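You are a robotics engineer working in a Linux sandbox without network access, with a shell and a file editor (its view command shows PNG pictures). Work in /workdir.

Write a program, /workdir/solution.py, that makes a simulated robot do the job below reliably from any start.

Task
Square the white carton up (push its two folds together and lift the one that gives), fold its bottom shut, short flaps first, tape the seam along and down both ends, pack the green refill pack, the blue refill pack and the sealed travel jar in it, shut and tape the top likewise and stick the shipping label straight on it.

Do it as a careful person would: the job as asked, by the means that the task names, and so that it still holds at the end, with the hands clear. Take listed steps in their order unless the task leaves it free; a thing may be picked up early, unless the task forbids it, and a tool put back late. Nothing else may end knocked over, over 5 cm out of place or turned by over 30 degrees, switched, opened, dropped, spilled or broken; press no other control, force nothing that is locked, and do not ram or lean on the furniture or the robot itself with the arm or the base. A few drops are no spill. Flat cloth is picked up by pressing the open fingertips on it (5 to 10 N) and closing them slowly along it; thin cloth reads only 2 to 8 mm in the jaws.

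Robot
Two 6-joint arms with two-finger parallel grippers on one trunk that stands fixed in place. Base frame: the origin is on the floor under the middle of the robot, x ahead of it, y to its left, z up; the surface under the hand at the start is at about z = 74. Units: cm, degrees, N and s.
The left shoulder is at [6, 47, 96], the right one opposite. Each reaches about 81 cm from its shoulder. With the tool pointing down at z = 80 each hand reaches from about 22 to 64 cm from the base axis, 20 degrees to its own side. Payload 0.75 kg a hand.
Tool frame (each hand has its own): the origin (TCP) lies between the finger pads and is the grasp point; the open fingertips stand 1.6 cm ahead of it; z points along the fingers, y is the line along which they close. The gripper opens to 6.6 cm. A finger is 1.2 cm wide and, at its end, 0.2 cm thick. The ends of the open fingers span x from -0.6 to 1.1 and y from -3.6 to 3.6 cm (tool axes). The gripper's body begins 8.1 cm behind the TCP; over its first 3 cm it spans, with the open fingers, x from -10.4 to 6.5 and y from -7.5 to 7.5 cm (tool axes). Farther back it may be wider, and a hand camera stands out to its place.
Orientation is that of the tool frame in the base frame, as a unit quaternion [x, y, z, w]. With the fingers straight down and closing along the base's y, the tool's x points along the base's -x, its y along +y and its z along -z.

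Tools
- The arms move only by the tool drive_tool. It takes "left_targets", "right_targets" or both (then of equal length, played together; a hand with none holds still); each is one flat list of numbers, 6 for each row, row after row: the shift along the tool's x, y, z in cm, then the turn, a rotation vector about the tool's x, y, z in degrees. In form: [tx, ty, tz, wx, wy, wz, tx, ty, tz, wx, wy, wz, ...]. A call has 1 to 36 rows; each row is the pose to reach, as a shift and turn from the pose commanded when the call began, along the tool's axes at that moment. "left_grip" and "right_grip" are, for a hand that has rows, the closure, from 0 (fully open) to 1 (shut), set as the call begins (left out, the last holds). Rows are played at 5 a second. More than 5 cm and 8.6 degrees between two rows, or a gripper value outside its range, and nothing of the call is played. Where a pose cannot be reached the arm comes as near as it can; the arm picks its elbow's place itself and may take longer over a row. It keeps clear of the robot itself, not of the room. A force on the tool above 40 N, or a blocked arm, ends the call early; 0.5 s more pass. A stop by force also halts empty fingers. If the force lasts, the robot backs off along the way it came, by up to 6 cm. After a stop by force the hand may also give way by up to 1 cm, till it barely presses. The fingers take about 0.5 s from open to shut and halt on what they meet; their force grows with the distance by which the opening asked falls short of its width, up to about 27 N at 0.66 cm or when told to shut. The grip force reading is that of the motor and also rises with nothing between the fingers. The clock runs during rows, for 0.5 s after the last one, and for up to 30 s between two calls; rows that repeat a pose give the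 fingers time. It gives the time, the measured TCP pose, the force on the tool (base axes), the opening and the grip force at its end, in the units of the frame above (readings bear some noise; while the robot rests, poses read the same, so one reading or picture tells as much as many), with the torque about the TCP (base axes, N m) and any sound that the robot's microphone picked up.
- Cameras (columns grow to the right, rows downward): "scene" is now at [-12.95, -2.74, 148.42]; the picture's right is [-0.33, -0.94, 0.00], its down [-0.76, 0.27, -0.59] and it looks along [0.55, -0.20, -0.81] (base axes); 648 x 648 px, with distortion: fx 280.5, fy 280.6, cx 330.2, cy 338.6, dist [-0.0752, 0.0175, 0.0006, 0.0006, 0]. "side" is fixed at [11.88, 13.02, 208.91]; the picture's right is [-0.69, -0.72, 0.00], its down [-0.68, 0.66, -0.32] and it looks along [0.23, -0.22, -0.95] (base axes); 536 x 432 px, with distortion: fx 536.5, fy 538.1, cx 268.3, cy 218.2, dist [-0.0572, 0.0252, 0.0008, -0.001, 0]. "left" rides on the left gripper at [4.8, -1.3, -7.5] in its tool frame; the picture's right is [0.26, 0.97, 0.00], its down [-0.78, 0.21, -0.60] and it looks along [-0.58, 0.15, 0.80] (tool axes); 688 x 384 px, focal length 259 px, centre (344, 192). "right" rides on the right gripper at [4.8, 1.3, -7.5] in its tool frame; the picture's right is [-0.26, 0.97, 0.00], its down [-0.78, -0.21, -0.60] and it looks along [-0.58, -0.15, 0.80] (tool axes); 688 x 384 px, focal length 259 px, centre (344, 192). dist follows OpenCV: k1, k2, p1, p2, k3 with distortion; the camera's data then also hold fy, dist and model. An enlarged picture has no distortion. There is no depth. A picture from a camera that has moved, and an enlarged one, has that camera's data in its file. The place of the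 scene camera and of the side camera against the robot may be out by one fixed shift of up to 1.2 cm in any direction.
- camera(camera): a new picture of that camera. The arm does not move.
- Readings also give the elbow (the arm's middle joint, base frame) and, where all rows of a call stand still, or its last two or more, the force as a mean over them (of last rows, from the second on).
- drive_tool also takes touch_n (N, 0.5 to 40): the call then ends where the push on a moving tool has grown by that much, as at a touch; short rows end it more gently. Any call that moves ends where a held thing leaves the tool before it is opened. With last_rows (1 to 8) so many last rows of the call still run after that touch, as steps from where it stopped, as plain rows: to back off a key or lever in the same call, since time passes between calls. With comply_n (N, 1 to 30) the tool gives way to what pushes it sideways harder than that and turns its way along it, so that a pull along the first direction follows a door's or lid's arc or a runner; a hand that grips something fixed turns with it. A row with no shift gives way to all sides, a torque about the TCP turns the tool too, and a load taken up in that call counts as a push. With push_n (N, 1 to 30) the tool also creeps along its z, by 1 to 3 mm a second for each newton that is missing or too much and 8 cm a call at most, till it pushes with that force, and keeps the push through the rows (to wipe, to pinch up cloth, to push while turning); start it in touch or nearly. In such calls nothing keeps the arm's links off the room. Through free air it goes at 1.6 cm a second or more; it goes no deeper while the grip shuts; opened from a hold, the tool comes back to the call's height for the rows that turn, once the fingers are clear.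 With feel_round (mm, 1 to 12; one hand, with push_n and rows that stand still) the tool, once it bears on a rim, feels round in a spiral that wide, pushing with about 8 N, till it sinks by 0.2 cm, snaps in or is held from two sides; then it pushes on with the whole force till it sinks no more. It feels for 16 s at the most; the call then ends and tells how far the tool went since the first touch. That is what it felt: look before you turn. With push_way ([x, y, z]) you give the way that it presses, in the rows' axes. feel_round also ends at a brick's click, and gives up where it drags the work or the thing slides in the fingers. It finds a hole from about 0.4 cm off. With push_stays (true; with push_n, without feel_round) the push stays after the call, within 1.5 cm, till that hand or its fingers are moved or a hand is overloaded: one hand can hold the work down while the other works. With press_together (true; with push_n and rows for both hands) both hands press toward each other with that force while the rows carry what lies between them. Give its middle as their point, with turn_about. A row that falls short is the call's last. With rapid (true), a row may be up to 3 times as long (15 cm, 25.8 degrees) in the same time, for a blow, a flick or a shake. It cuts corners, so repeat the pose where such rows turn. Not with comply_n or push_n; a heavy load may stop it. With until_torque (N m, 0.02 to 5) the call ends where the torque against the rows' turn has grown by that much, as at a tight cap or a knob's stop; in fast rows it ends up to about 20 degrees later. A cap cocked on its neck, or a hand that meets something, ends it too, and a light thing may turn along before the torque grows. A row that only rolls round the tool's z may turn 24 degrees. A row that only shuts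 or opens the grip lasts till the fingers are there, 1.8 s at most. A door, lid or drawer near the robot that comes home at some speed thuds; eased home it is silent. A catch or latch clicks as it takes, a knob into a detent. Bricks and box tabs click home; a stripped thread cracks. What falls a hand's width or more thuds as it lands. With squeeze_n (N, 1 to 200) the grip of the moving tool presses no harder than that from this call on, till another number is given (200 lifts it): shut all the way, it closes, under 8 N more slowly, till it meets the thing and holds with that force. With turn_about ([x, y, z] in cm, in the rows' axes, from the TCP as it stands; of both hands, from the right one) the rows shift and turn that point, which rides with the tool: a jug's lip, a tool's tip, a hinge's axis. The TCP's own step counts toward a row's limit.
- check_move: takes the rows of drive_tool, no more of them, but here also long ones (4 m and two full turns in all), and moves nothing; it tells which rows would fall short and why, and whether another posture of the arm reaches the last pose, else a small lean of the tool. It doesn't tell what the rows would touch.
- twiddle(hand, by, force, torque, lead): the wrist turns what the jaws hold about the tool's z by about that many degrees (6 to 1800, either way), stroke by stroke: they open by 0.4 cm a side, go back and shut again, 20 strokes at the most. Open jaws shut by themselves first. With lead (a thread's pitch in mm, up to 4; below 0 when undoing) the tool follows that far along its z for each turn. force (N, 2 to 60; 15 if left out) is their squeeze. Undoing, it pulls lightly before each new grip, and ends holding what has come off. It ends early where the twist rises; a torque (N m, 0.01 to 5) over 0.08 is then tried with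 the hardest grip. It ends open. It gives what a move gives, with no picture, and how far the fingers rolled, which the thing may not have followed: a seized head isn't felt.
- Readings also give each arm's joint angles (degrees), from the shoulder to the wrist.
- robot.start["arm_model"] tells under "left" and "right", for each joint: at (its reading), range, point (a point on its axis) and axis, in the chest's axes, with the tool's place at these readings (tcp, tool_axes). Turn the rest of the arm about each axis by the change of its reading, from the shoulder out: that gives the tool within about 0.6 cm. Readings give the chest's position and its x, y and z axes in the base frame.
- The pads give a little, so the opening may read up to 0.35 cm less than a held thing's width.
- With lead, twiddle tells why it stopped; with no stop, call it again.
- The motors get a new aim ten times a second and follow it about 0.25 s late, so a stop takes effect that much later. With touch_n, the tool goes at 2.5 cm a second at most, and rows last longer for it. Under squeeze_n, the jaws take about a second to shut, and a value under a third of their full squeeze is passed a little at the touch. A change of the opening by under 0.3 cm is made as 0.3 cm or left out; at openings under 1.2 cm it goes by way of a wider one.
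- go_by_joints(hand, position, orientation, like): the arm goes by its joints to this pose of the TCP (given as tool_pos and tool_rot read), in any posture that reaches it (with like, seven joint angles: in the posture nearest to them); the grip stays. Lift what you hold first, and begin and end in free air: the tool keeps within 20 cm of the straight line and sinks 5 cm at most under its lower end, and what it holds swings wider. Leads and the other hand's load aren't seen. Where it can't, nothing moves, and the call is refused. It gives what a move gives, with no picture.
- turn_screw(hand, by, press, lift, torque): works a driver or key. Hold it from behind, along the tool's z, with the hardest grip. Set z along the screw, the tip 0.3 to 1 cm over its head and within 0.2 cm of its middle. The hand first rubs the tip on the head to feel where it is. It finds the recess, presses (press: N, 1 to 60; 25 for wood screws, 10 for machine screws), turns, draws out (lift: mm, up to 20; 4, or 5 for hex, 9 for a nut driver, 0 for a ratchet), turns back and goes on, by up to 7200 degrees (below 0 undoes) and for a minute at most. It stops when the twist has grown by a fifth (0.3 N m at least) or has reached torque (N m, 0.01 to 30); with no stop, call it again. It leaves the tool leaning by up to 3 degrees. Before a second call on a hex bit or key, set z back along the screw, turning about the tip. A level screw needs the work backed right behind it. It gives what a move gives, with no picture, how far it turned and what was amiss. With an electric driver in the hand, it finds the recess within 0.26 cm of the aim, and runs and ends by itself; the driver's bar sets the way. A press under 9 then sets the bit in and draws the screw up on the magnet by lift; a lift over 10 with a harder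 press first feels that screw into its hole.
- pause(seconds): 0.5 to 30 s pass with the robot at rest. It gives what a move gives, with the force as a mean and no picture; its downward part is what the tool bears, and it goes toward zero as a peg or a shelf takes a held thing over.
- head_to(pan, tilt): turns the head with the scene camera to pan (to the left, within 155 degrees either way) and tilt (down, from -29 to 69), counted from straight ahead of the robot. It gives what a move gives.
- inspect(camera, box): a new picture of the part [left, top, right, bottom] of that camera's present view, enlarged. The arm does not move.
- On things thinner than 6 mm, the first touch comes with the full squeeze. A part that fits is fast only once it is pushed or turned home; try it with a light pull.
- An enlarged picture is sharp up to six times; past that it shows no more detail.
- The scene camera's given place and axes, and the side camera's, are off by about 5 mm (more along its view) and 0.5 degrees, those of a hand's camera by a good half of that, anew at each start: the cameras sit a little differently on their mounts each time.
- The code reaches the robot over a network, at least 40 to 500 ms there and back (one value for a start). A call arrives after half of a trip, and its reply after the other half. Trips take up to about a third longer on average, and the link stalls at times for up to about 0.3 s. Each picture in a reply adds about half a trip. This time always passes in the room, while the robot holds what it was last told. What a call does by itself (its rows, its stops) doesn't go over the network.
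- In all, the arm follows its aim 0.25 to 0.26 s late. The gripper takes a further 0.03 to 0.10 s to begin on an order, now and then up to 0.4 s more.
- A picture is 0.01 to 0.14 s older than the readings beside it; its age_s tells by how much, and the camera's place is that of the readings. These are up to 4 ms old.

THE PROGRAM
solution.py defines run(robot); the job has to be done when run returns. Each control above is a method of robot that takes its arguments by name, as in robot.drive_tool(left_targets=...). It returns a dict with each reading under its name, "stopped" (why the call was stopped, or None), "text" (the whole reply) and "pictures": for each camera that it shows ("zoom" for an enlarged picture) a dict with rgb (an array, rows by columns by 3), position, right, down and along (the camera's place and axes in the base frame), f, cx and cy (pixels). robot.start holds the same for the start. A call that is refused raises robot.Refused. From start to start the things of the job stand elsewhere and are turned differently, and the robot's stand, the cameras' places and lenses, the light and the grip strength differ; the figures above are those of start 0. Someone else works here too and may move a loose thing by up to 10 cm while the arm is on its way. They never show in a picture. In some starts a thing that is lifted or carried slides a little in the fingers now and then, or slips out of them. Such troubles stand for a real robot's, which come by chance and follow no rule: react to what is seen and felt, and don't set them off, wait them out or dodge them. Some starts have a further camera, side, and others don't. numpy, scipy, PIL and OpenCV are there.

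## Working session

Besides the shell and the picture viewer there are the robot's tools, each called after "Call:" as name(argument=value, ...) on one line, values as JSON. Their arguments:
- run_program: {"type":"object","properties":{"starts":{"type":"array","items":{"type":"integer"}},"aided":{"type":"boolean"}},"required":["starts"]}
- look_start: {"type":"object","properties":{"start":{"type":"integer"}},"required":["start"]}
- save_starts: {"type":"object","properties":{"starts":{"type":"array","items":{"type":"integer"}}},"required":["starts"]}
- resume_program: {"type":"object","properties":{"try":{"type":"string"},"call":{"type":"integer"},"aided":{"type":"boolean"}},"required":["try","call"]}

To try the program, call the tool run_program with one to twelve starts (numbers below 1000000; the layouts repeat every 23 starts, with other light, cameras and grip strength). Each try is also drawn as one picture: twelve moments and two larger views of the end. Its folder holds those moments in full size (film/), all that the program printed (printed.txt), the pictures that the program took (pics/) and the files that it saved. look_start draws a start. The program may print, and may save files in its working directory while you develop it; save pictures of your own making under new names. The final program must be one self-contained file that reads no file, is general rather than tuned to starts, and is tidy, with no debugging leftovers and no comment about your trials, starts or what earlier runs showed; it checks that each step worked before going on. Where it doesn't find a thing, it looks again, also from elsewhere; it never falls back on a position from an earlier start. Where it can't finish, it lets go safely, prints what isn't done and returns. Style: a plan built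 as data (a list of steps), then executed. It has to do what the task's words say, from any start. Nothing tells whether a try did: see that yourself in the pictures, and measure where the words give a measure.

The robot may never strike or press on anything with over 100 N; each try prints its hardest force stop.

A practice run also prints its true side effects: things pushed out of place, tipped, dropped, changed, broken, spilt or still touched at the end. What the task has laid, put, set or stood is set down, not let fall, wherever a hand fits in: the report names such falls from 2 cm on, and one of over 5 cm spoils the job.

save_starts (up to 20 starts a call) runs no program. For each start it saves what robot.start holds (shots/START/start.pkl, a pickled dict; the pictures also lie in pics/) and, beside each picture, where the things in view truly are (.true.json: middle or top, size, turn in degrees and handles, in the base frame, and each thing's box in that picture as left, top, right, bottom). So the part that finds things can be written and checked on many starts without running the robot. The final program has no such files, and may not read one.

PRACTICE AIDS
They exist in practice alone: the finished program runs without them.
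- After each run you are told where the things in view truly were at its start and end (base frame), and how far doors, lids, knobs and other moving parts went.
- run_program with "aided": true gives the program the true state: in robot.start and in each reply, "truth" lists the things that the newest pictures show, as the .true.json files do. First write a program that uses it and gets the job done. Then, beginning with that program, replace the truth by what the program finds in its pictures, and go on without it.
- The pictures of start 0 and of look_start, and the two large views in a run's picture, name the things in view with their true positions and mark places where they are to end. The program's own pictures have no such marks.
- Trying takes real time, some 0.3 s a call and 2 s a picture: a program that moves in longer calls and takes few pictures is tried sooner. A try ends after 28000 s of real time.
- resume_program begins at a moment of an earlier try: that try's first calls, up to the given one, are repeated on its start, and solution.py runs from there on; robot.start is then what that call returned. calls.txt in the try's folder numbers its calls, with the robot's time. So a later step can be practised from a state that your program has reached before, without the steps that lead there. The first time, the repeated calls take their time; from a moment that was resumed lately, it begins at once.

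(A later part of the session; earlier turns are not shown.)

```bash
cd /workdir && cat src/b_arm.py
```

```text
# ---------------------------------------------------------------- arms

UPPER, BEND, FORE, HAND = 30.594, 11.31, 30.0, 19.97
JOINT_LOW = vec(-175, -104, 2, -175, 8, -175)
JOINT_HIGH = vec(175, 70, 178, 175, 126, 175)
REACH = 59.0
FLANGE = frame(HAND * X, X, Y)
TIP, OPEN = vec(0.35, 0, 1.6), 6.6
PLATFORM = (shift(-15, 0, 78), vec(30, 70, 5.3))
MAST = (shift(-15, 0, 115), vec(6, 6, 40))
FINGER_BALLS = [(0.3, 0.2, 1.0, 0.6), (0, 0.5, -1.2, 1.3), (0, 1.0, -4.6, 2.6)]
BODY_BALLS = [(0, y, -8.9, 2.6) for y in (-5.5, -2, 2, 5.5)] + [
    (-0.4, 0, -12, 3), (-5, 0, -12.5, 1.8), (-8.2, 0, -12.4, 3.1), (0, 0, -16, 3.6), (0, 0, -20, 4)]


def tool(tip, z, y):
    """The pose with the middle of the fingertips at `tip`, pointing along z, closing along y."""
    return frame(tip, z, y) @ shift(-TIP)


def slanted(tip, swing, dip):
    """The hand pointing along y, swung toward x and dipped; its jaws are level, its big camera below."""
    return shift(tip) @ spin(Z, -swing) @ spin(X, -dip) @ tool(0 * Z, Y, X)


def rolled(way, angle):
    """The same way with the hand rolled about its fingertips."""
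    return np.asarray(way) @ spin(Z, angle, TIP)


def either(way, swings=(0,)):
    """A way with both rolls of the hand, and swung about the upright through the fingertips."""
    ways = [[spin(Z, swing, carry(pose, TIP)) @ pose for pose in way] for swing in swings]
    return np.array([rolled(way, roll) for way in ways for roll in (0, 180)])


class Arm:
    """One arm, always in the posture with the elbow up and the wrist bent forward."""

    def __init__(self, name):
        self.name = name
        self.side = 1 if name == 'left' else -1
        self.shoulder = vec(6, 47 * self.side, 96)
        self.zero = np.zeros(9)            # errors of the joint readings, then of the mount
        self.sag = np.zeros(6)             # by how much the joints stay off their command
        self.load = np.zeros((0, 4))       # balls around what the hand carries, in tool axes
        self.read = self.sent = None       # measured and commanded pose, as the motors have them
        self.gap, self.force, self.adrift = OPEN, 0 * Z, False

    def chain(self, q):
        """The elbow's place and the tool's pose at these joint angles."""
        q = np.moveaxis(q, -1, 0)
        elbow = shift(self.shoulder) @ spin(Z, q[0]) @ spin(Y, q[1] + BEND) @ shift(UPPER * Z)
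        wrist = elbow @ spin(Y, q[2] - BEND - 90) @ shift(FORE * X)
        return spot(elbow), wrist @ spin(X, q[3]) @ spin(Y, q[4]) @ spin(X, q[5]) @ FLANGE

    def wrist(self, pose):
        return spot(pose) - HAND * pose[..., :3, 2] - self.shoulder

    def joints(self, pose):
        pose = np.asarray(pose)
        x, y, z = np.moveaxis(self.wrist(pose), -1, 0)
        fold = (x * x + y * y + z * z - UPPER ** 2 - FORE ** 2) / (2 * UPPER * FORE)
        fold = np.degrees(np.arccos(np.clip(fold, -1, 1)))
        lift = atan(np.hypot(x, y), z) - atan(FORE * sin(fold), UPPER + FORE * cos(fold))
        m = spin(Y, 90 - lift - fold) @ spin(Z, -atan(y, x)) @ pose @ inverse(FLANGE)
        return np.stack([atan(y, x), lift - BEND, fold + BEND, atan(m[..., 1, 0], -m[..., 2, 0]),
                         np.degrees(np.arccos(np.clip(m[..., 0, 0], -1, 1))),
                         atan(m[..., 0, 1], m[..., 0, 2])], -1)

    def true(self, read, zero=None):
        zero = self.zero if zero is None else zero
        return shift(zero[6:]) @ self.chain(self.joints(read) + zero[:6])[1]

    def to_send(self, pose):
        return self.chain(self.joints(shift(-self.zero[6:]) @ pose) - self.zero[:6] - self.sag)[1]

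    @property
    def pose(self):
        return self.true(self.read)

    @property
    def aim(self):
        return self.true(self.sent, self.zero + np.r_[self.sag, 0, 0, 0])

    @property
    def lag(self):
        """The shift that makes up for how far the hand trails its command."""
        return shift(spot(self.aim) - spot(self.pose))

    def pushing(self, way, force):
        """The options of a move that keeps pushing this way."""
        return dict(push_n=force, push_way=(unit(way) @ self.aim[:3, :3]).tolist())

    def ease(self, poses):
        """How far inside its reach and joint limits (4 degrees to the cm) the arm is at each pose."""
        poses = np.asarray(poses)
        q = self.joints(poses)
        limits = np.minimum(q - JOINT_LOW, JOINT_HIGH - q).min(-1) / 4
        return np.minimum(limits, REACH - norm(self.wrist(poses)))

    def passes(self, a, b):
        """Whether the arm can go straight from one pose to the other."""
        poses = np.array([between(a, b, share) for share in np.linspace(0, 1, 12)])
        return self.ease(poses).min() > 0 and np.abs(np.diff(self.joints(poses), axis=0)).max() < 40

    def balls(self, poses, gap=None, loaded=True):
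        """Balls around the fingers, the hand, its load and the forearm."""
        poses = np.asarray(poses)
        gap = self.gap if gap is None else gap
        own = np.array([(x, s * (y + gap / 2), z, r) for x, y, z, r in FINGER_BALLS for s in (-1, 1)]
                       + BODY_BALLS + [(5.1, -1.3 * self.side, -7.6, 1.6)] + list(self.load) * loaded)
        hand = carry(poses, own[:, :3])
        wrist = (self.wrist(poses) + self.shoulder)[..., None, :]
        elbow = self.chain(self.joints(poses))[0][..., None, :]
        places = np.concatenate([hand, wrist + (elbow - wrist) * np.linspace(0.2, 1, 5)[:, None]], -2)
        radii = np.broadcast_to(np.r_[own[:, 3], [4.0] * 5][:, None], places.shape[:-1] + (1,))
        return np.concatenate([places, radii], -1)


def ball_gap(these, those):
    """The least gap between two sets of balls."""
    apart = norm(these[..., :, None, :3] - those[..., None, :, :3])
    return (apart - these[..., :, None, 3] - those[..., None, :, 3]).min((-1, -2))


class Driver:
    """Moves the two arms along lines, and through free air around the things on the table."""

    def __init__(self, robot):
        self.robot = robot
        self.left, self.right = self.arms = Arm('left'), Arm('right')
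        self.blocks = {}                   # name -> box that the arms keep clear of
        self.heard = ''
        self.note(robot.start)
        for arm in self.arms:
            arm.sent, arm.adrift = arm.read, True

    def other(self, arm):
        return self.right if arm is self.left else self.left

    def note(self, reply):
        self.reply = reply
        self.heard += ' '.join(line for line in reply.get('text', '').split('\n') if 'heard' in line)
        for arm in self.arms:
            arm.read = shift(reply[arm.name + '_tool_pos'])
            arm.read[:3, :3] = Rotation.from_quat(reply[arm.name + '_tool_rot']).as_matrix()
            arm.gap = reply[arm.name + '_width']
            arm.force = np.array(reply[arm.name + '_contact_force'])

    def play(self, paths, gaps=None, **options):
        """Play rows of poses, {arm: poses}; tells whether they all ran."""
        count = max(map(len, paths.values()))
        for arm, path in paths.items():
            if arm.ease(path).min() < -1.2:
                raise Trouble(f'the {arm.name} arm cannot reach far enough')
        paths = {arm: arm.to_send(np.array(list(path) + [path[-1]] * (count - len(path))))
                 for arm, path in paths.items()}
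        for arm, gap in (gaps or {}).items():
            options[arm.name + '_grip'] = float(np.clip(1 - gap / OPEN, 0, 1))
        for first in range(0, count, 36):
            for arm, path in paths.items():
                rows = inverse(arm.sent) @ path[first:first + 36]
                options[arm.name + '_targets'] = np.hstack([spot(rows), turn_of(rows)]).ravel().tolist()
            self.note(self.robot.drive_tool(**options))
            short = bool(self.reply['stopped']) or 'out of reach' in self.reply['text']
            for arm, path in paths.items():
                arm.sent = arm.chain(arm.joints(arm.read) - arm.sag)[1] if short else path[first:first + 36][-1]
                if 'push_n' in options and not short:
                    way = arm.sent[:3, :3] @ options.get('push_way', Z)
                    crept = shift(way * (0.4 - spot(arm.lag) @ way))
                    arm.sent, paths[arm] = crept @ arm.sent, crept @ path
                arm.adrift |= short or 'push_n' in options
            if short:
                return False
        return True

    def lines(self, ways, gaps=None, step=2.0, turn=6.0, rest=1, **options):
        """Move in straight lines through the poses of {arm: poses}, both arms in step."""
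        ways = {arm: [arm.aim] + list(np.reshape(way, (-1, 4, 4))) for arm, way in ways.items()}
        paths = {arm: [] for arm in ways}
        for i in range(1, min(map(len, ways.values()))):
            count = 1 + int(max(strides(way[i - 1], way[i], step, turn) for way in ways.values()))
            for arm, way in ways.items():
                paths[arm] += [between(way[i - 1], way[i], (k + 1) / count) for k in range(count)]
        return self.play({arm: path + path[-1:] * rest for arm, path in paths.items()}, gaps, **options)

    def line(self, arm, way, gap=None, **options):
        return self.lines({arm: way}, None if gap is None else {arm: gap}, **options)

    def nudge(self, arm, move, **options):
        return self.line(arm, shift(move) @ arm.aim, **options)

    def grip(self, arm, gap, squeeze=200):
        self.line(arm, arm.aim, gap, rest=3 if squeeze == 200 else 6, squeeze_n=squeeze)
        return arm.gap

    def settle(self, arm, goal, within=0.2, axes=(1, 1, 1), **options):
        """Take up the sag and the lag of the soft joints."""
        for _ in range(3):
            miss = (spot(goal) - spot(arm.pose)) * axes
            if norm(miss) < within or norm(miss) > 4.5:
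                break
            self.nudge(arm, miss, **options)

    def room(self, arm, poses, skip=(), gap=None, at_work=False):
        """The least gap between the arm, at each pose, and what it must not touch.

        At work the fingers may touch the table, the hand may come close to it, and the other arm is left out.
        """
        balls = arm.balls(poses, gap)
        boxes = [PLATFORM, MAST] + [box for name, box in self.blocks.items() if name not in skip]
        gaps = [box_gap(box, balls).min(-1) for box in boxes]
        gaps.append(((balls[..., 2] - balls[..., 3])[..., 6 * at_work:].min(-1) - TABLE) * (40 if at_work else 1))
        if not at_work:
            gaps.append(ball_gap(balls, self.other(arm).balls(self.other(arm).pose)) - 1)
        return np.min(gaps, 0)

    def merit(self, arm, ways, skip=(), gap=OPEN):
        """The margin that the arm has all along each way of key poses."""
        ways = np.asarray(ways)
        merit = arm.ease(ways).min(-1)
        if ways.shape[-3] > 1:
            merit = np.where(np.abs(np.diff(arm.joints(ways), axis=-2)).max((-1, -2)) > 150, -20.0, merit)
        merit, hopeful = np.array(merit), merit > -3
        merit[hopeful] = np.minimum(merit[hopeful], self.room(arm, ways[hopeful], skip, gap, True).min(-1))
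        return merit

    def choose(self, arm, ways, skip=(), gap=OPEN):
        """The best of several ways to do one thing; of nearly equal ones, the first."""
        merit = np.minimum(self.merit(arm, ways, skip, gap), 4)
        return np.asarray(ways)[np.argmax(merit > merit.max() - 0.5)]

    def route(self, arm, goal, gap, upright):
        """Poses that lead clear of everything to the goal: the shortest way through a road map."""
        rng = np.random.default_rng(0)
        ends = np.array([arm.aim, goal])
        near = np.minimum(self.room(arm, ends, gap=gap) - 0.3, 2.5)

        def leg(a, b):
            share = np.linspace(0, 1, 3 + int(np.abs(q[a] - q[b]).max() / 2.5))
            if upright:
                return np.array([between(nodes[a], nodes[b], s) for s in share])
            return arm.chain(q[a] + np.outer(share, q[b] - q[a]))[1]

        def free(poses):
            needs = [n + 0.4 * norm(spot(poses) - spot(end)) + 0.05 * norm(turn_of(inverse(end) @ poses))
                     for n, end in zip(near, ends)]
            needed = np.minimum(np.minimum(*needs), 2.5)
            return (self.room(arm, poses, gap=gap) >= needed) & (arm.ease(poses) > -1)

        nodes = list(ends) + [shift(0, 0, up) @ end @ shift(0, 0, -back) for end in ends
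                              for up in (0, 5, 10, 16, 24) for back in (0, 6, 12) if up or back]
        nodes += [shift(rng.normal((-3, 4 * arm.side, 12), 9)) @ between(*ends, rng.random())
                  for _ in range(120)]
        nodes = np.array(nodes)
        nodes = nodes[free(nodes) | (np.arange(len(nodes)) < 2)]
        q = arm.joints(nodes)
        cost = 2 + norm(spot(nodes)[:, None] - spot(nodes)) + 0.15 * norm(q[:, None] - q)
        legs = {}
        for _ in range(600):
            before = dijkstra(cost, indices=0, return_predecessors=True)[1]
            if before[1] < 0:
                break
            way = [1]
            while way[0]:
                way.insert(0, before[way[0]])
            for a, b in zip(way, way[1:]):
                if (a, b) not in legs:
                    legs[a, b] = poses = leg(a, b)
                    if not free(poses).all() or np.abs(np.diff(arm.joints(poses), axis=0)).max() > 40:
                        cost[a, b] = cost[b, a] = 0
                        break
            else:
                return np.concatenate([legs[pair] for pair in zip(way, way[1:])])
        raise Trouble(f'no free way for the {arm.name} arm')

    def travel(self, arm, goal, gap=None, upright=False, step=4.0, turn=7.5):
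        """Go through free air; `upright` keeps a load from being tipped on the way."""
        if arm.ease(goal) < -1:
            raise Trouble(f'the {arm.name} arm cannot reach far enough')
        poses = self.route(arm, goal, max(arm.gap, gap or 0), upright)
        length = np.r_[0, np.cumsum([strides(a, b, step, turn) + 1e-6 for a, b in zip(poses, poses[1:])])]
        marks = np.interp(np.linspace(0, length[-1], 2 + int(length[-1]))[1:], length, np.arange(len(poses)))
        path = [between(poses[int(m)], poses[min(int(m) + 1, len(poses) - 1)], m % 1) for m in marks]
        if not self.play({arm: path + path[-1:]}, None if gap is None else {arm: gap}):
            raise Trouble(f'the {arm.name} arm was stopped on its way')
        if arm.adrift:
            self.note(self.robot.go_by_joints(
                hand=arm.name, position=spot(arm.sent).tolist(), like=self.reply[arm.name + '_joint angles'],
                orientation=Rotation.from_matrix(arm.sent[:3, :3]).as_quat().tolist()))
            arm.adrift = False

    def park(self, arm, gap=None):
        self.travel(arm, frame((22, 52 if arm is self.left else -70, 108), -Z, Y), gap)
```

```bash
cd /workdir && cat src/e_sight.py src/e_ways.py src/d_model.py
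```

```text
# ---------------------------------------------------------------- seeing the things

class Sight:
    """Knows where the things are. Each see_ method looks anew and tells whether the thing has moved."""

    def __init__(self, robot):
        self.driver, self.eye = Driver(robot), Eye(robot)
        self.calibration = Calibration(self.driver, self.eye)
        self.goods, self.shear = {}, 2

    def features(self, point, half=None, hand=None, masked=True):
        """Of the scene camera's picture about a point, or of the picture from a hand."""
        balls = np.concatenate([arm.balls(arm.pose, loaded=False) for arm in self.driver.arms])[:None if masked else 0]
        if hand is None:
            return Features(self.eye.look(point, half), point, balls, self.white)
        view = self.eye.look_from(hand)
        grey = (view.grey > 0.45 * np.percentile(view.grey, 95)) & (np.ptp(view.rgb, axis=2) < 0.25 * view.grey)
        return Features(view, point, balls, np.percentile(view.rgb[grey], 35, axis=0))

    @staticmethod
    def locate(features, model, pose, spread):
        """Fit a rigid model that lies level, near this pose."""
        z, size = pose[2, 3], norm(model[:, :2]).mean()
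        found = features.fit(lambda params: posed(levels(params, z), model),
                             (*spot(pose)[:2], heading(pose)), spread, (1, 1, 50 / size))
        return levels(found, z), features.quality(posed(levels(found, z), model))

    def find(self, name, model, pose, spreads, least):
        """Look for a thing ever more widely about this pose, and then closely where it seems to be."""
        size = norm(model[:, :2]).max()
        for spread in spreads:
            found, quality = self.locate(self.features(spot(pose), max(spread[:2]) + size), model, pose, spread)
            if max(spread[:2]) > 15:
                found, quality = self.locate(self.features(spot(found), 4 + size), model, found, (3, 3, min(15, spread[2])))
            if quality > least:
                return found
        raise Trouble(f'the {name} is not to be seen')

    def see_table(self):
        """The table's colour, which stands for white, and its front edge."""
        view = self.eye.look(vec(40, -10, TABLE), 50)
        xs = np.arange(16, 38, 0.2)
        grid = np.dstack(np.broadcast_arrays(xs, np.arange(-60, 38.0)[:, None], TABLE))
        rgb = view.at(view.pixel(grid))
        self.white = np.nanmedian(rgb[:, xs > 32], (0, 1))
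        profile = np.nanmedian(rgb.mean(2), axis=0)
        self.edge = xs[2 + np.argmax(profile[4:] - profile[:-4])]

    def see_all(self):
        self.see_table()
        blocks, middle = self.driver.blocks, self.edge + 18
        for name, half in GOODS.items():
            self.goods.setdefault(name, level(middle, 10, TABLE + half[2], 0))
            self.see_item(name, (24, 32))
        self.set_label(self.find('label', LABEL_MODEL, level(middle + 10, 8, TABLE + 7.5, 0), [(20, 22, 45)], 0.6))
        self.gun = level(middle + 15, -62, TABLE + GUN_HEIGHT, 0)
        self.see_gun((24, 24, 45))
        self.flat = level(middle, -18, TABLE, -80)
        self.see_lying((18, 18, 32))
        far = carry(self.flat, [(-END, 14, 0), (26, 14, 0)])
        front = max(min(far[:, 0].max() + 1, 62), self.edge + 38)
        blocks['leaflet'] = (shift(front + 15, far[:, 1].mean(), 87), vec(15, 26, 14))
        blocks.pop('unseen', None)

    def set_label(self, label):
        self.label = label
        self.driver.blocks.update(feeder=(label @ shift(2.6, 0, -3.8), FEEDER), label=(label, LABEL - 0.7))

    def set_item(self, name, pose):
        self.goods[name] = pose
        self.driver.blocks[name] = (pose, GOODS[name])

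    def see_item(self, name, reach=(12, 12)):
        old, turn = self.goods[name], 0 if name == 'jar' else 180
        new = self.find(name, GOODS_MODELS[name], old, [(*reach, turn), (35, 40, turn)], 0.55)
        self.set_item(name, new @ spin(Z, 180 * round(wrap(heading(old) - heading(new)) / 180)))
        return strides(old, self.goods[name], 0.5, 6) > 1

    def see_item_from(self, arm, name):
        """Tells whether the item lies under the hand."""
        old = self.goods[name]
        new, self.quality = self.locate(self.features(spot(old), hand=arm), GOODS_MODELS[name], old,
                                        (2, 2, 0 if name == 'jar' else 15))
        if self.quality > 0.42:
            self.set_item(name, new)
        return self.quality > 0.42

    def set_gun(self, gun):
        self.gun = gun
        self.driver.blocks['gun'] = (gun @ shift(-14, 5, 0), vec(15.5, 6.7, GUN_HEIGHT))

    def see_gun(self, spread=(12, 12, 40)):
        self.set_gun(self.find('tape gun', LYING_GUN_MODEL, self.gun, [spread, (30, 30, 60)], 0.5))

    def see_gun_from(self, arm):
        """Tells whether the gun lies under the hand."""
        new, self.quality = self.locate(self.features(carry(self.gun, (-14, 5, 0)), hand=arm), LYING_GUN_MODEL,
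                                        self.gun, (2.5, 2.5, 6))
        if self.quality > 0.42:
            self.set_gun(new)
        return self.quality > 0.42

    def set_hold(self, hold):
        self.hold = hold
        self.driver.right.load = placed(hold, GUN_BALLS)

    def see_held_gun(self, slip):
        """Finds how the gun sits in the right hand; `slip` is how far it may have slid there.

        Its distance from the camera is that at which its handle lies between the jaws.
        """
        arm = self.driver.right
        gun, grip = arm.pose @ self.hold, spot(inverse(self.hold)) * (X + Z) + GUN_GRIP * Y
        middle = carry(gun, (-10, 5, -2.5))
        features = self.features(middle, 16, masked=False)
        sight = frame(middle, middle - features.view.eye, gun[:3, 0])
        ray = sight[:3, 2] @ gun[:3, :3]
        trust = ray / vec(slip, 0.4, slip) ** 2

        def moved(params):
            poses = sight @ screw(params[..., :3] * (X + Y), params[..., [3, 4, 2]]) @ inverse(sight) @ gun
            depth = (spot(inverse(poses) @ arm.pose) - grip) @ trust / (ray @ trust)
            poses[..., :3, 3] += depth[..., None] * sight[:3, 2]
            return poses

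        found = np.zeros(5)
        for spread in (4.5, 4.5, 15, 12, 7), (0.5, 0.5, 2, 4, 4):
            found = features.fit(lambda params: posed(moved(params), HELD_GUN_MODEL), found, spread, (1, 1, 8, 12, 15))
        self.quality = features.quality(posed(moved(found), HELD_GUN_MODEL))
        if self.quality < 0.4:
            raise Trouble('the tape gun is not to be seen in the hand')
        self.set_hold(inverse(arm.pose) @ moved(found))

    def fit_carton(self, features, shape, start, spread, steps):
        """Fit the carton; shape(parameters) gives its pose and its panels."""
        for _ in range(2):
            pose, panels = shape(np.asarray(start, float))
            shown = in_view(carton_model(panels)[:, :3], carry(inverse(pose), features.view.eye), panels)

            def model(params, layout=CARTON_LAYOUT[shown]):
                poses, panels = shape(params)
                return posed(poses, carton_model(panels, layout))

            start = features.fit(model, start, spread, steps)
            spread = np.minimum(spread, np.asarray(steps) * 1.5)
        return start, features.quality(model(start))

    def set_lying(self, flat, shear):
        self.flat, self.shear = flat, shear
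        lean, height = SIDE * cos(shear), SIDE * sin(shear) + CARD / 2
        self.driver.blocks['carton'] = (flat @ shift(lean, 0, height), vec(END + abs(lean) + 0.2, WALL + FLAP, height))

    @staticmethod
    def lying_shape(params):
        shear = params[..., 3]
        middle = spin(X, 90 + 0 * shear)
        middle[..., 0, 3], middle[..., 2, 3] = 7.5 * cos(shear), CARD + 7.5 * sin(shear)
        return levels(params, TABLE) @ middle, carton_panels(shear, np.zeros(4), np.zeros(4))

    def see_lying(self, spread=(11, 11, 25), give=0):
        """`give` is by how much the walls' angle may have changed."""
        old = self.flat
        features = self.features(carry(old, (7.5 * cos(self.shear), 0, 7.5 * sin(self.shear))), 18 + max(spread[:2]))
        found, self.quality = self.fit_carton(features, self.lying_shape, (*spot(old)[:2], heading(old), self.shear),
                                              (*spread, give), (1, 1, 4, 4))
        if self.quality < 0.25:
            raise Trouble('the carton is not to be seen')
        self.set_lying(levels(found, TABLE), found[3])
        return strides(old, self.flat, 1, 4) > 1

    def set_standing(self, top):
        self.top = top
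        height = FLAP * max(cos(self.flaps).max(), 0.05)
        self.driver.blocks['carton'] = (top @ shift(0, 0, height - 14), vec(END + 0.5, SIDE + 0.5, 14))

    def standing_shape(self, params):
        lower = np.full(4, 0 if self.top[2, 3] > ON_BOTTOM + 1 else 90)
        return levels(params, self.top[2, 3] - WALL), carton_panels(params[..., 3], params[..., 4:], lower)

    def see_standing(self, spread=(11, 11, 25), give=(30, 30, 30, 30)):
        """`give` is by how much the angles of the left, right, near and far flap may have changed."""
        old = self.top
        features = self.features(carry(old, -3 * Z), 19 + max(spread[:2]))
        found, self.quality = self.fit_carton(
            features, self.standing_shape, (*spot(old)[:2], heading(old), self.shear, *self.flaps),
            (*spread, 12 * (self.shear != 90), *give), (1, 1, 4, 6, 8, 8, 8, 8))
        if self.quality < 0.25:
            raise Trouble('the carton is not to be seen')
        self.shear, self.flaps = found[3], found[4:]
        self.set_standing(levels(found, old[2, 3]))
        return strides(old, self.top, 1, 4) > 1
# ---------------------------------------------------------------- the ways of the hands
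# A way is a list of key poses in the frame of the thing worked on; most come as several ways to choose from.


def holds(name):
    """Ways to hold one of the goods, in its own axes."""
    depth = GOODS[name][2] - 2.4
    turns, offsets = (range(0, 360, 30), [0]) if name == 'jar' else ((0, 180), (0, 3.5, -3.5))
    return np.array([spin(Z, turn) @ shift(x, 0, depth + 1) @ spin(Y, -tilt) @ tool((0, 0, -1), -Z, Y)
                     for x, tilt, turn in product(offsets, (0, 20, -20, 40, -40), turns)])


DRAG = tool((8, 0, 1.3), -Z, X)
STOP = either([tool((x, 0, z), (sin(50), 0, -cos(50)), X) for x, z in ((-12.8, 0.15), (-17, 3))], (0, 20, -20))
LIP = shift(0, -11.3, 2 * SIDE + CARD / 2) @ spin(Z, 25) @ spin(X, -15) @ frame(0 * Z, Y, Z)


def at_fold(x, z, tilt=30):
    """The leading corner of the shut fingertips at this place."""
    return tool((x + 0.6 * cos(tilt), 0, z - 0.6 * sin(tilt)), (-sin(tilt), 0, -cos(tilt)), -Y)


def astride_fold(shear, above=0.0):
    """One fingertip of the open hand on the upper wall, the other behind the right one."""
    x, z = 11 + 15 * cos(shear), 2 * CARD + 15 * sin(shear)
    behind = np.interp(shear, (62, 90, 120, 145), (-1.2, 0.35, 1.9, 3.2))
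    return tool((x + behind - 3.0, 0, z - 1.4 + above), (-sin(25), 0, -cos(25)), X)


def short_flap(end, flare=0.0):
    """Ways for the open hand to fold the short flap of one end (-1 left, 1 right) down, and to pinch it."""
    def way(lean):
        tips = [(12.6 + flare, 11), (12.4 + flare, 6.5), (10.6, 4.6), (9, 3), (7.6, 1), (7.2, -0.8), (7.4, -2.7)]
        gaps = [OPEN] * len(tips) + [0.8]
        across = vec(end * cos(lean), 0, -sin(lean))
        return [tool(vec(end * x, 0, z) + across * gap / 2, (-end * sin(lean), 0, -cos(lean)), X)
                for (x, z), gap in zip(tips + [(END - 0.5, -2.7)], gaps)]

    leans = (0, 8, 16, 22) if end < 0 else (0,)
    return np.concatenate([either(way(lean)) @ shift(-1.2, 0, 0) for lean in leans])


FLAP_ARC = [(11.5, 6.5)] + [(SIDE + 0.3 * cos(a) - 5.5 * sin(a), 5.5 * cos(a) + 0.5 * sin(a)) for a in (-12, 15, 40, 65, 90)]
FAR_FLAP = np.array([[slanted((2.5, y, z), swing, 45) for y, z in FLAP_ARC] for swing in (-130, -110)])
NEAR_FLAP = np.array([[slanted((1.5, -y, 1.4 * z - 1.5), 35, 35) for y, z in FLAP_ARC]])
NEAR_STOP = np.array([slanted((2, -y, 2.4), 35, 35) for y in (8.6, 7, 6, 7, 8)])
SEAM = np.array([[slanted((-0.5, y, z), 12, 29) for y, z in ((-1, 8), (0, 5.2), (1.4, 2.8), (1.9, 1.2), (1.9, 0.5))]])
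STEADY = np.array([[slanted((-3, -5.5, z), 35, 35) for z in (2.5, 0.4)]])


PITCH = 25
TAPING = [(-15, -3, 15), (-9, -6.5, 9), (-9, -1, 9), (0, 1.4, 35), (12.6, 0, 68), (12.6, -6, 68), (13.5, -6, 30)]


def gun_at(x, z, lean):
    """The gun with its roller at this place over the seam, its handle leaning to the right."""
    return frame((x, 0, z), Y, (-cos(lean), 0, sin(lean)))


def gun_hold(pitch):
    """The hand on the gun's handle, in the gun's axes; at pitch 0 the fingers point to the nose."""
    return frame(GUN_GRIP, (cos(pitch), 0, sin(pitch)), Y)


# ---------------------------------------------------------------- the things

END, SIDE = 11.175, 7.675          # from the carton's middle to the middle of its end and side walls
WALL, FLAP, CARD = 6.05, 7.6, 0.35  # half the walls' height, the flaps' length, the card's thickness
ON_FLAPS, ON_BOTTOM = TABLE + 2 * WALL + FLAP, TABLE + 2 * WALL + CARD / 2
GOODS = {'green pack': vec(5.75, 2.6, 2), 'blue pack': vec(5.75, 2.6, 2), 'jar': vec(2.8, 2.8, 5.1)}
FEEDER, LABEL = vec(6, 6, 3.7), vec(5.7, 3.8, 0)

# The gun's axes: x runs from the handle to the nose, y toward the roll; the origin is in the roller.
GUN_GRIP, GUN_HEIGHT = vec(-22.7, 3.8, 0), 2.9
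GUN_BALLS = np.array([(x, 3.8, 0, 2) for x in (-28.5, -25, -21.5, -18)] + [(0, 0, z, 1.4) for z in (-1.6, 1.6)]
                     + [(-10.55 + 2.8 * cos(a), 6.2 + 2.8 * sin(a), 0, 3.1) for a in range(0, 360, 60)] + [(-4, 2, 0, 3)])


def tube_balls(shears):
    """Balls along the rims of the lying carton, from the middle of the wall that it lies on."""
    return np.array([(x + up * 2 * SIDE * cos(shear), y, 0.5 + up * 2 * SIDE * sin(shear), 0.3)
                     for shear, x, y, up in product(shears, np.linspace(-END, END, 5), (-13.6, -7, 0, 7, 13.6),
                                                    (0, 0.33, 0.67, 1))])


def box_balls(half, middle=(0, 0, 0)):
    """Small balls all over a box."""
    grid = product(*[np.linspace(-h, h, 2 + int(h / 2.5)) for h in half])
    return np.array([(*(np.array(point) + middle), 0.3) for point in grid])


def placed(pose, balls):
    points = carry(pose, balls[:, :3])
    return np.concatenate([points, np.broadcast_to(balls[:, 3:], points.shape[:-1] + (1,))], -1)


def pack_model(colour):
    return np.concatenate([outline(rectangle(*GOODS['green pack'])),
                           patch((-5.4, -4, -2.3), (-2.2, -1.2, 1.2, 2.2), 2, colour, 2),
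                           patch((-1.4, 0.5, 3, 5.4), (-2.3, 0, 2.3), 2, LIGHT)])


GOODS_MODELS = {
    'green pack': pack_model(GREEN), 'blue pack': pack_model(BLUE),
    'jar': np.concatenate([ring(0, 0, 5.1, 0.4, YELLOW, 2), ring(0, 0, 5.1, 1.05, YELLOW, 2), ring(0, 0, 5.1, 1.3, EDGE),
                           ring(0, 0, 5.1, 1.8, TAN), ring(0, 0, 5.1, 2.85, EDGE, 0.5)])}
LABEL_MODEL = np.concatenate([outline(rectangle(*LABEL)), patch(np.linspace(-5.3, 5.3, 8), (-3.5, 3.5), 0, LIGHT, 1.5),
                              patch(np.linspace(-3, 6.4, 8), (-4.5, 4.5), 0, DARK, 1.5),
                              patch([6.4], (-3, -1, 1, 3), 0, DARK, 1.5)])
LYING_GUN_MODEL = np.concatenate([
    ring(-10.55, 6.2, 2.5, 5.4, EDGE), ring(-10.55, 6.2, 2.5, 3.7, EDGE), ring(-10.55, 6.2, 2.5, 4.6, TAN),
    ring(-10.55, 6.2, 2.5, 2.6, BLUE), ring(0, 0, 2.7, 1.2, EDGE, 2), ring(0, 0, 2.7, 0.7, DARK, 2),
    patch(np.linspace(-29, -17.5, 10), (3.2, 4.4), 1.5, BLUE, 1.5),
    patch(np.linspace(-29, -19, 8), (1.8, 7.2), 1.5, BLUE, -1)])
HELD_GUN_MODEL = np.concatenate([
    outline([(x, y, -3.1) for x, y in ((-17.55, 2.25), (-17.55, 7.75), (-7.2, 7.9), (0.7, 1), (0.1, -0.2), (-4.35, 1))]),
    ring(-10.25, 6.35, -2.55, 5.45, EDGE, 1.5, (22, 160)), ring(-10.25, 6.35, -2.55, 3.7, EDGE, 1, (30, 152)),
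    ring(-10.25, 6.35, 2.5, 5.45, EDGE, 1, (100, 170)), ring(-10.25, 6.35, 0, 5.45, TAN, 1, (110, 170)),
    ring(-10.25, 6.35, -2.55, 4.6, TAN, 0.7, (30, 152)), patch((-21, -20, -19), (3.4, 4.2), -1.5, BLUE)])


def carton_panels(shear, upper, lower):
    """The corner and the two sides of each wall and flap, about the carton's middle.

    `upper` and `lower` are the angles of the left, right, near and far flap at each end.
    """
    along = 11 * X + np.zeros(np.shape(shear) + (3,))
    across = 7.5 * np.stack([cos(shear), sin(shear), 0 * shear], -1)
    panels = []
    for k, (middle, half) in enumerate(((-along, across), (along, -across), (-across, -along), (across, along))):
        out = np.cross(Z, unit(half))
        middle, reach = middle + out * CARD / 2, WALL - 0.4 * (k < 2)
        panels.append((middle - half - reach * Z, 2 * half, 2 * reach * Z + 0 * half))
        half = half - 0.3 * unit(half)
        for up, angles in ((Z, upper), (-Z, lower)):
            angle = np.asarray(angles)[..., k, None]
            panels.append((middle - half + reach * up, 2 * half, FLAP * (up * cos(angle) - out * sin(angle))))
    return np.moveaxis(np.array(panels), (0, 1), (-3, -2))


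def carton_layout():
    """The carton's probes: on which panel each lies, where, along which of its sides, its kind and weight."""
    rows = []
    for panel in range(12):
        count, wall = (7 if panel < 6 else 10), panel % 3 == 0
        for s in (np.arange(count) + 0.5) / count:
            rows += [] if wall else [(panel, s, 0, 1, EDGE, 0.6), (panel, s, 1, 1, EDGE, 1.2)]
        for t in (np.arange(7 if wall else 4) + 0.5) / (7 if wall else 4):
            rows += [(panel, s, t, 2, EDGE, 1) for s in ((0,) if wall else (0, 1))]
        rows += [(panel, s, t, 1, BUSY, -0.7) for s in (0.2, 0.4, 0.6, 0.8) for t in (0.33, 0.67)]
    return np.array(rows)


CARTON_LAYOUT = carton_layout()


def carton_model(panels, layout=CARTON_LAYOUT):
    own = panels[..., layout[:, 0].astype(int), :, :]
    points = own[..., 0, :] + layout[:, 1:2] * own[..., 1, :] + layout[:, 2:3] * own[..., 2, :]
    return probes(points, layout[:, 4], layout[:, 5], unit(np.where(layout[:, 3:4] == 1, own[..., 1, :], own[..., 2, :])))


def in_view(points, eye, panels):
    """Whether no panel stands between the eye and each point."""
    rays = unit(eye - points)[:, None, :, None] + np.zeros((len(panels), 1, 1))
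    sides = np.broadcast_to(np.swapaxes(panels[:, 1:], 1, 2), rays.shape[:-1] + (2,))
    offsets = (points[:, None] - panels[:, 0])[..., None]
    s, t, distance = np.moveaxis(np.linalg.solve(np.concatenate([sides, -rays], -1), offsets)[..., 0], -1, 0)
    return ~((np.abs(s - 0.5) < 0.52) & (np.abs(t - 0.5) < 0.52) & (distance > 0.45)).any(1)
```

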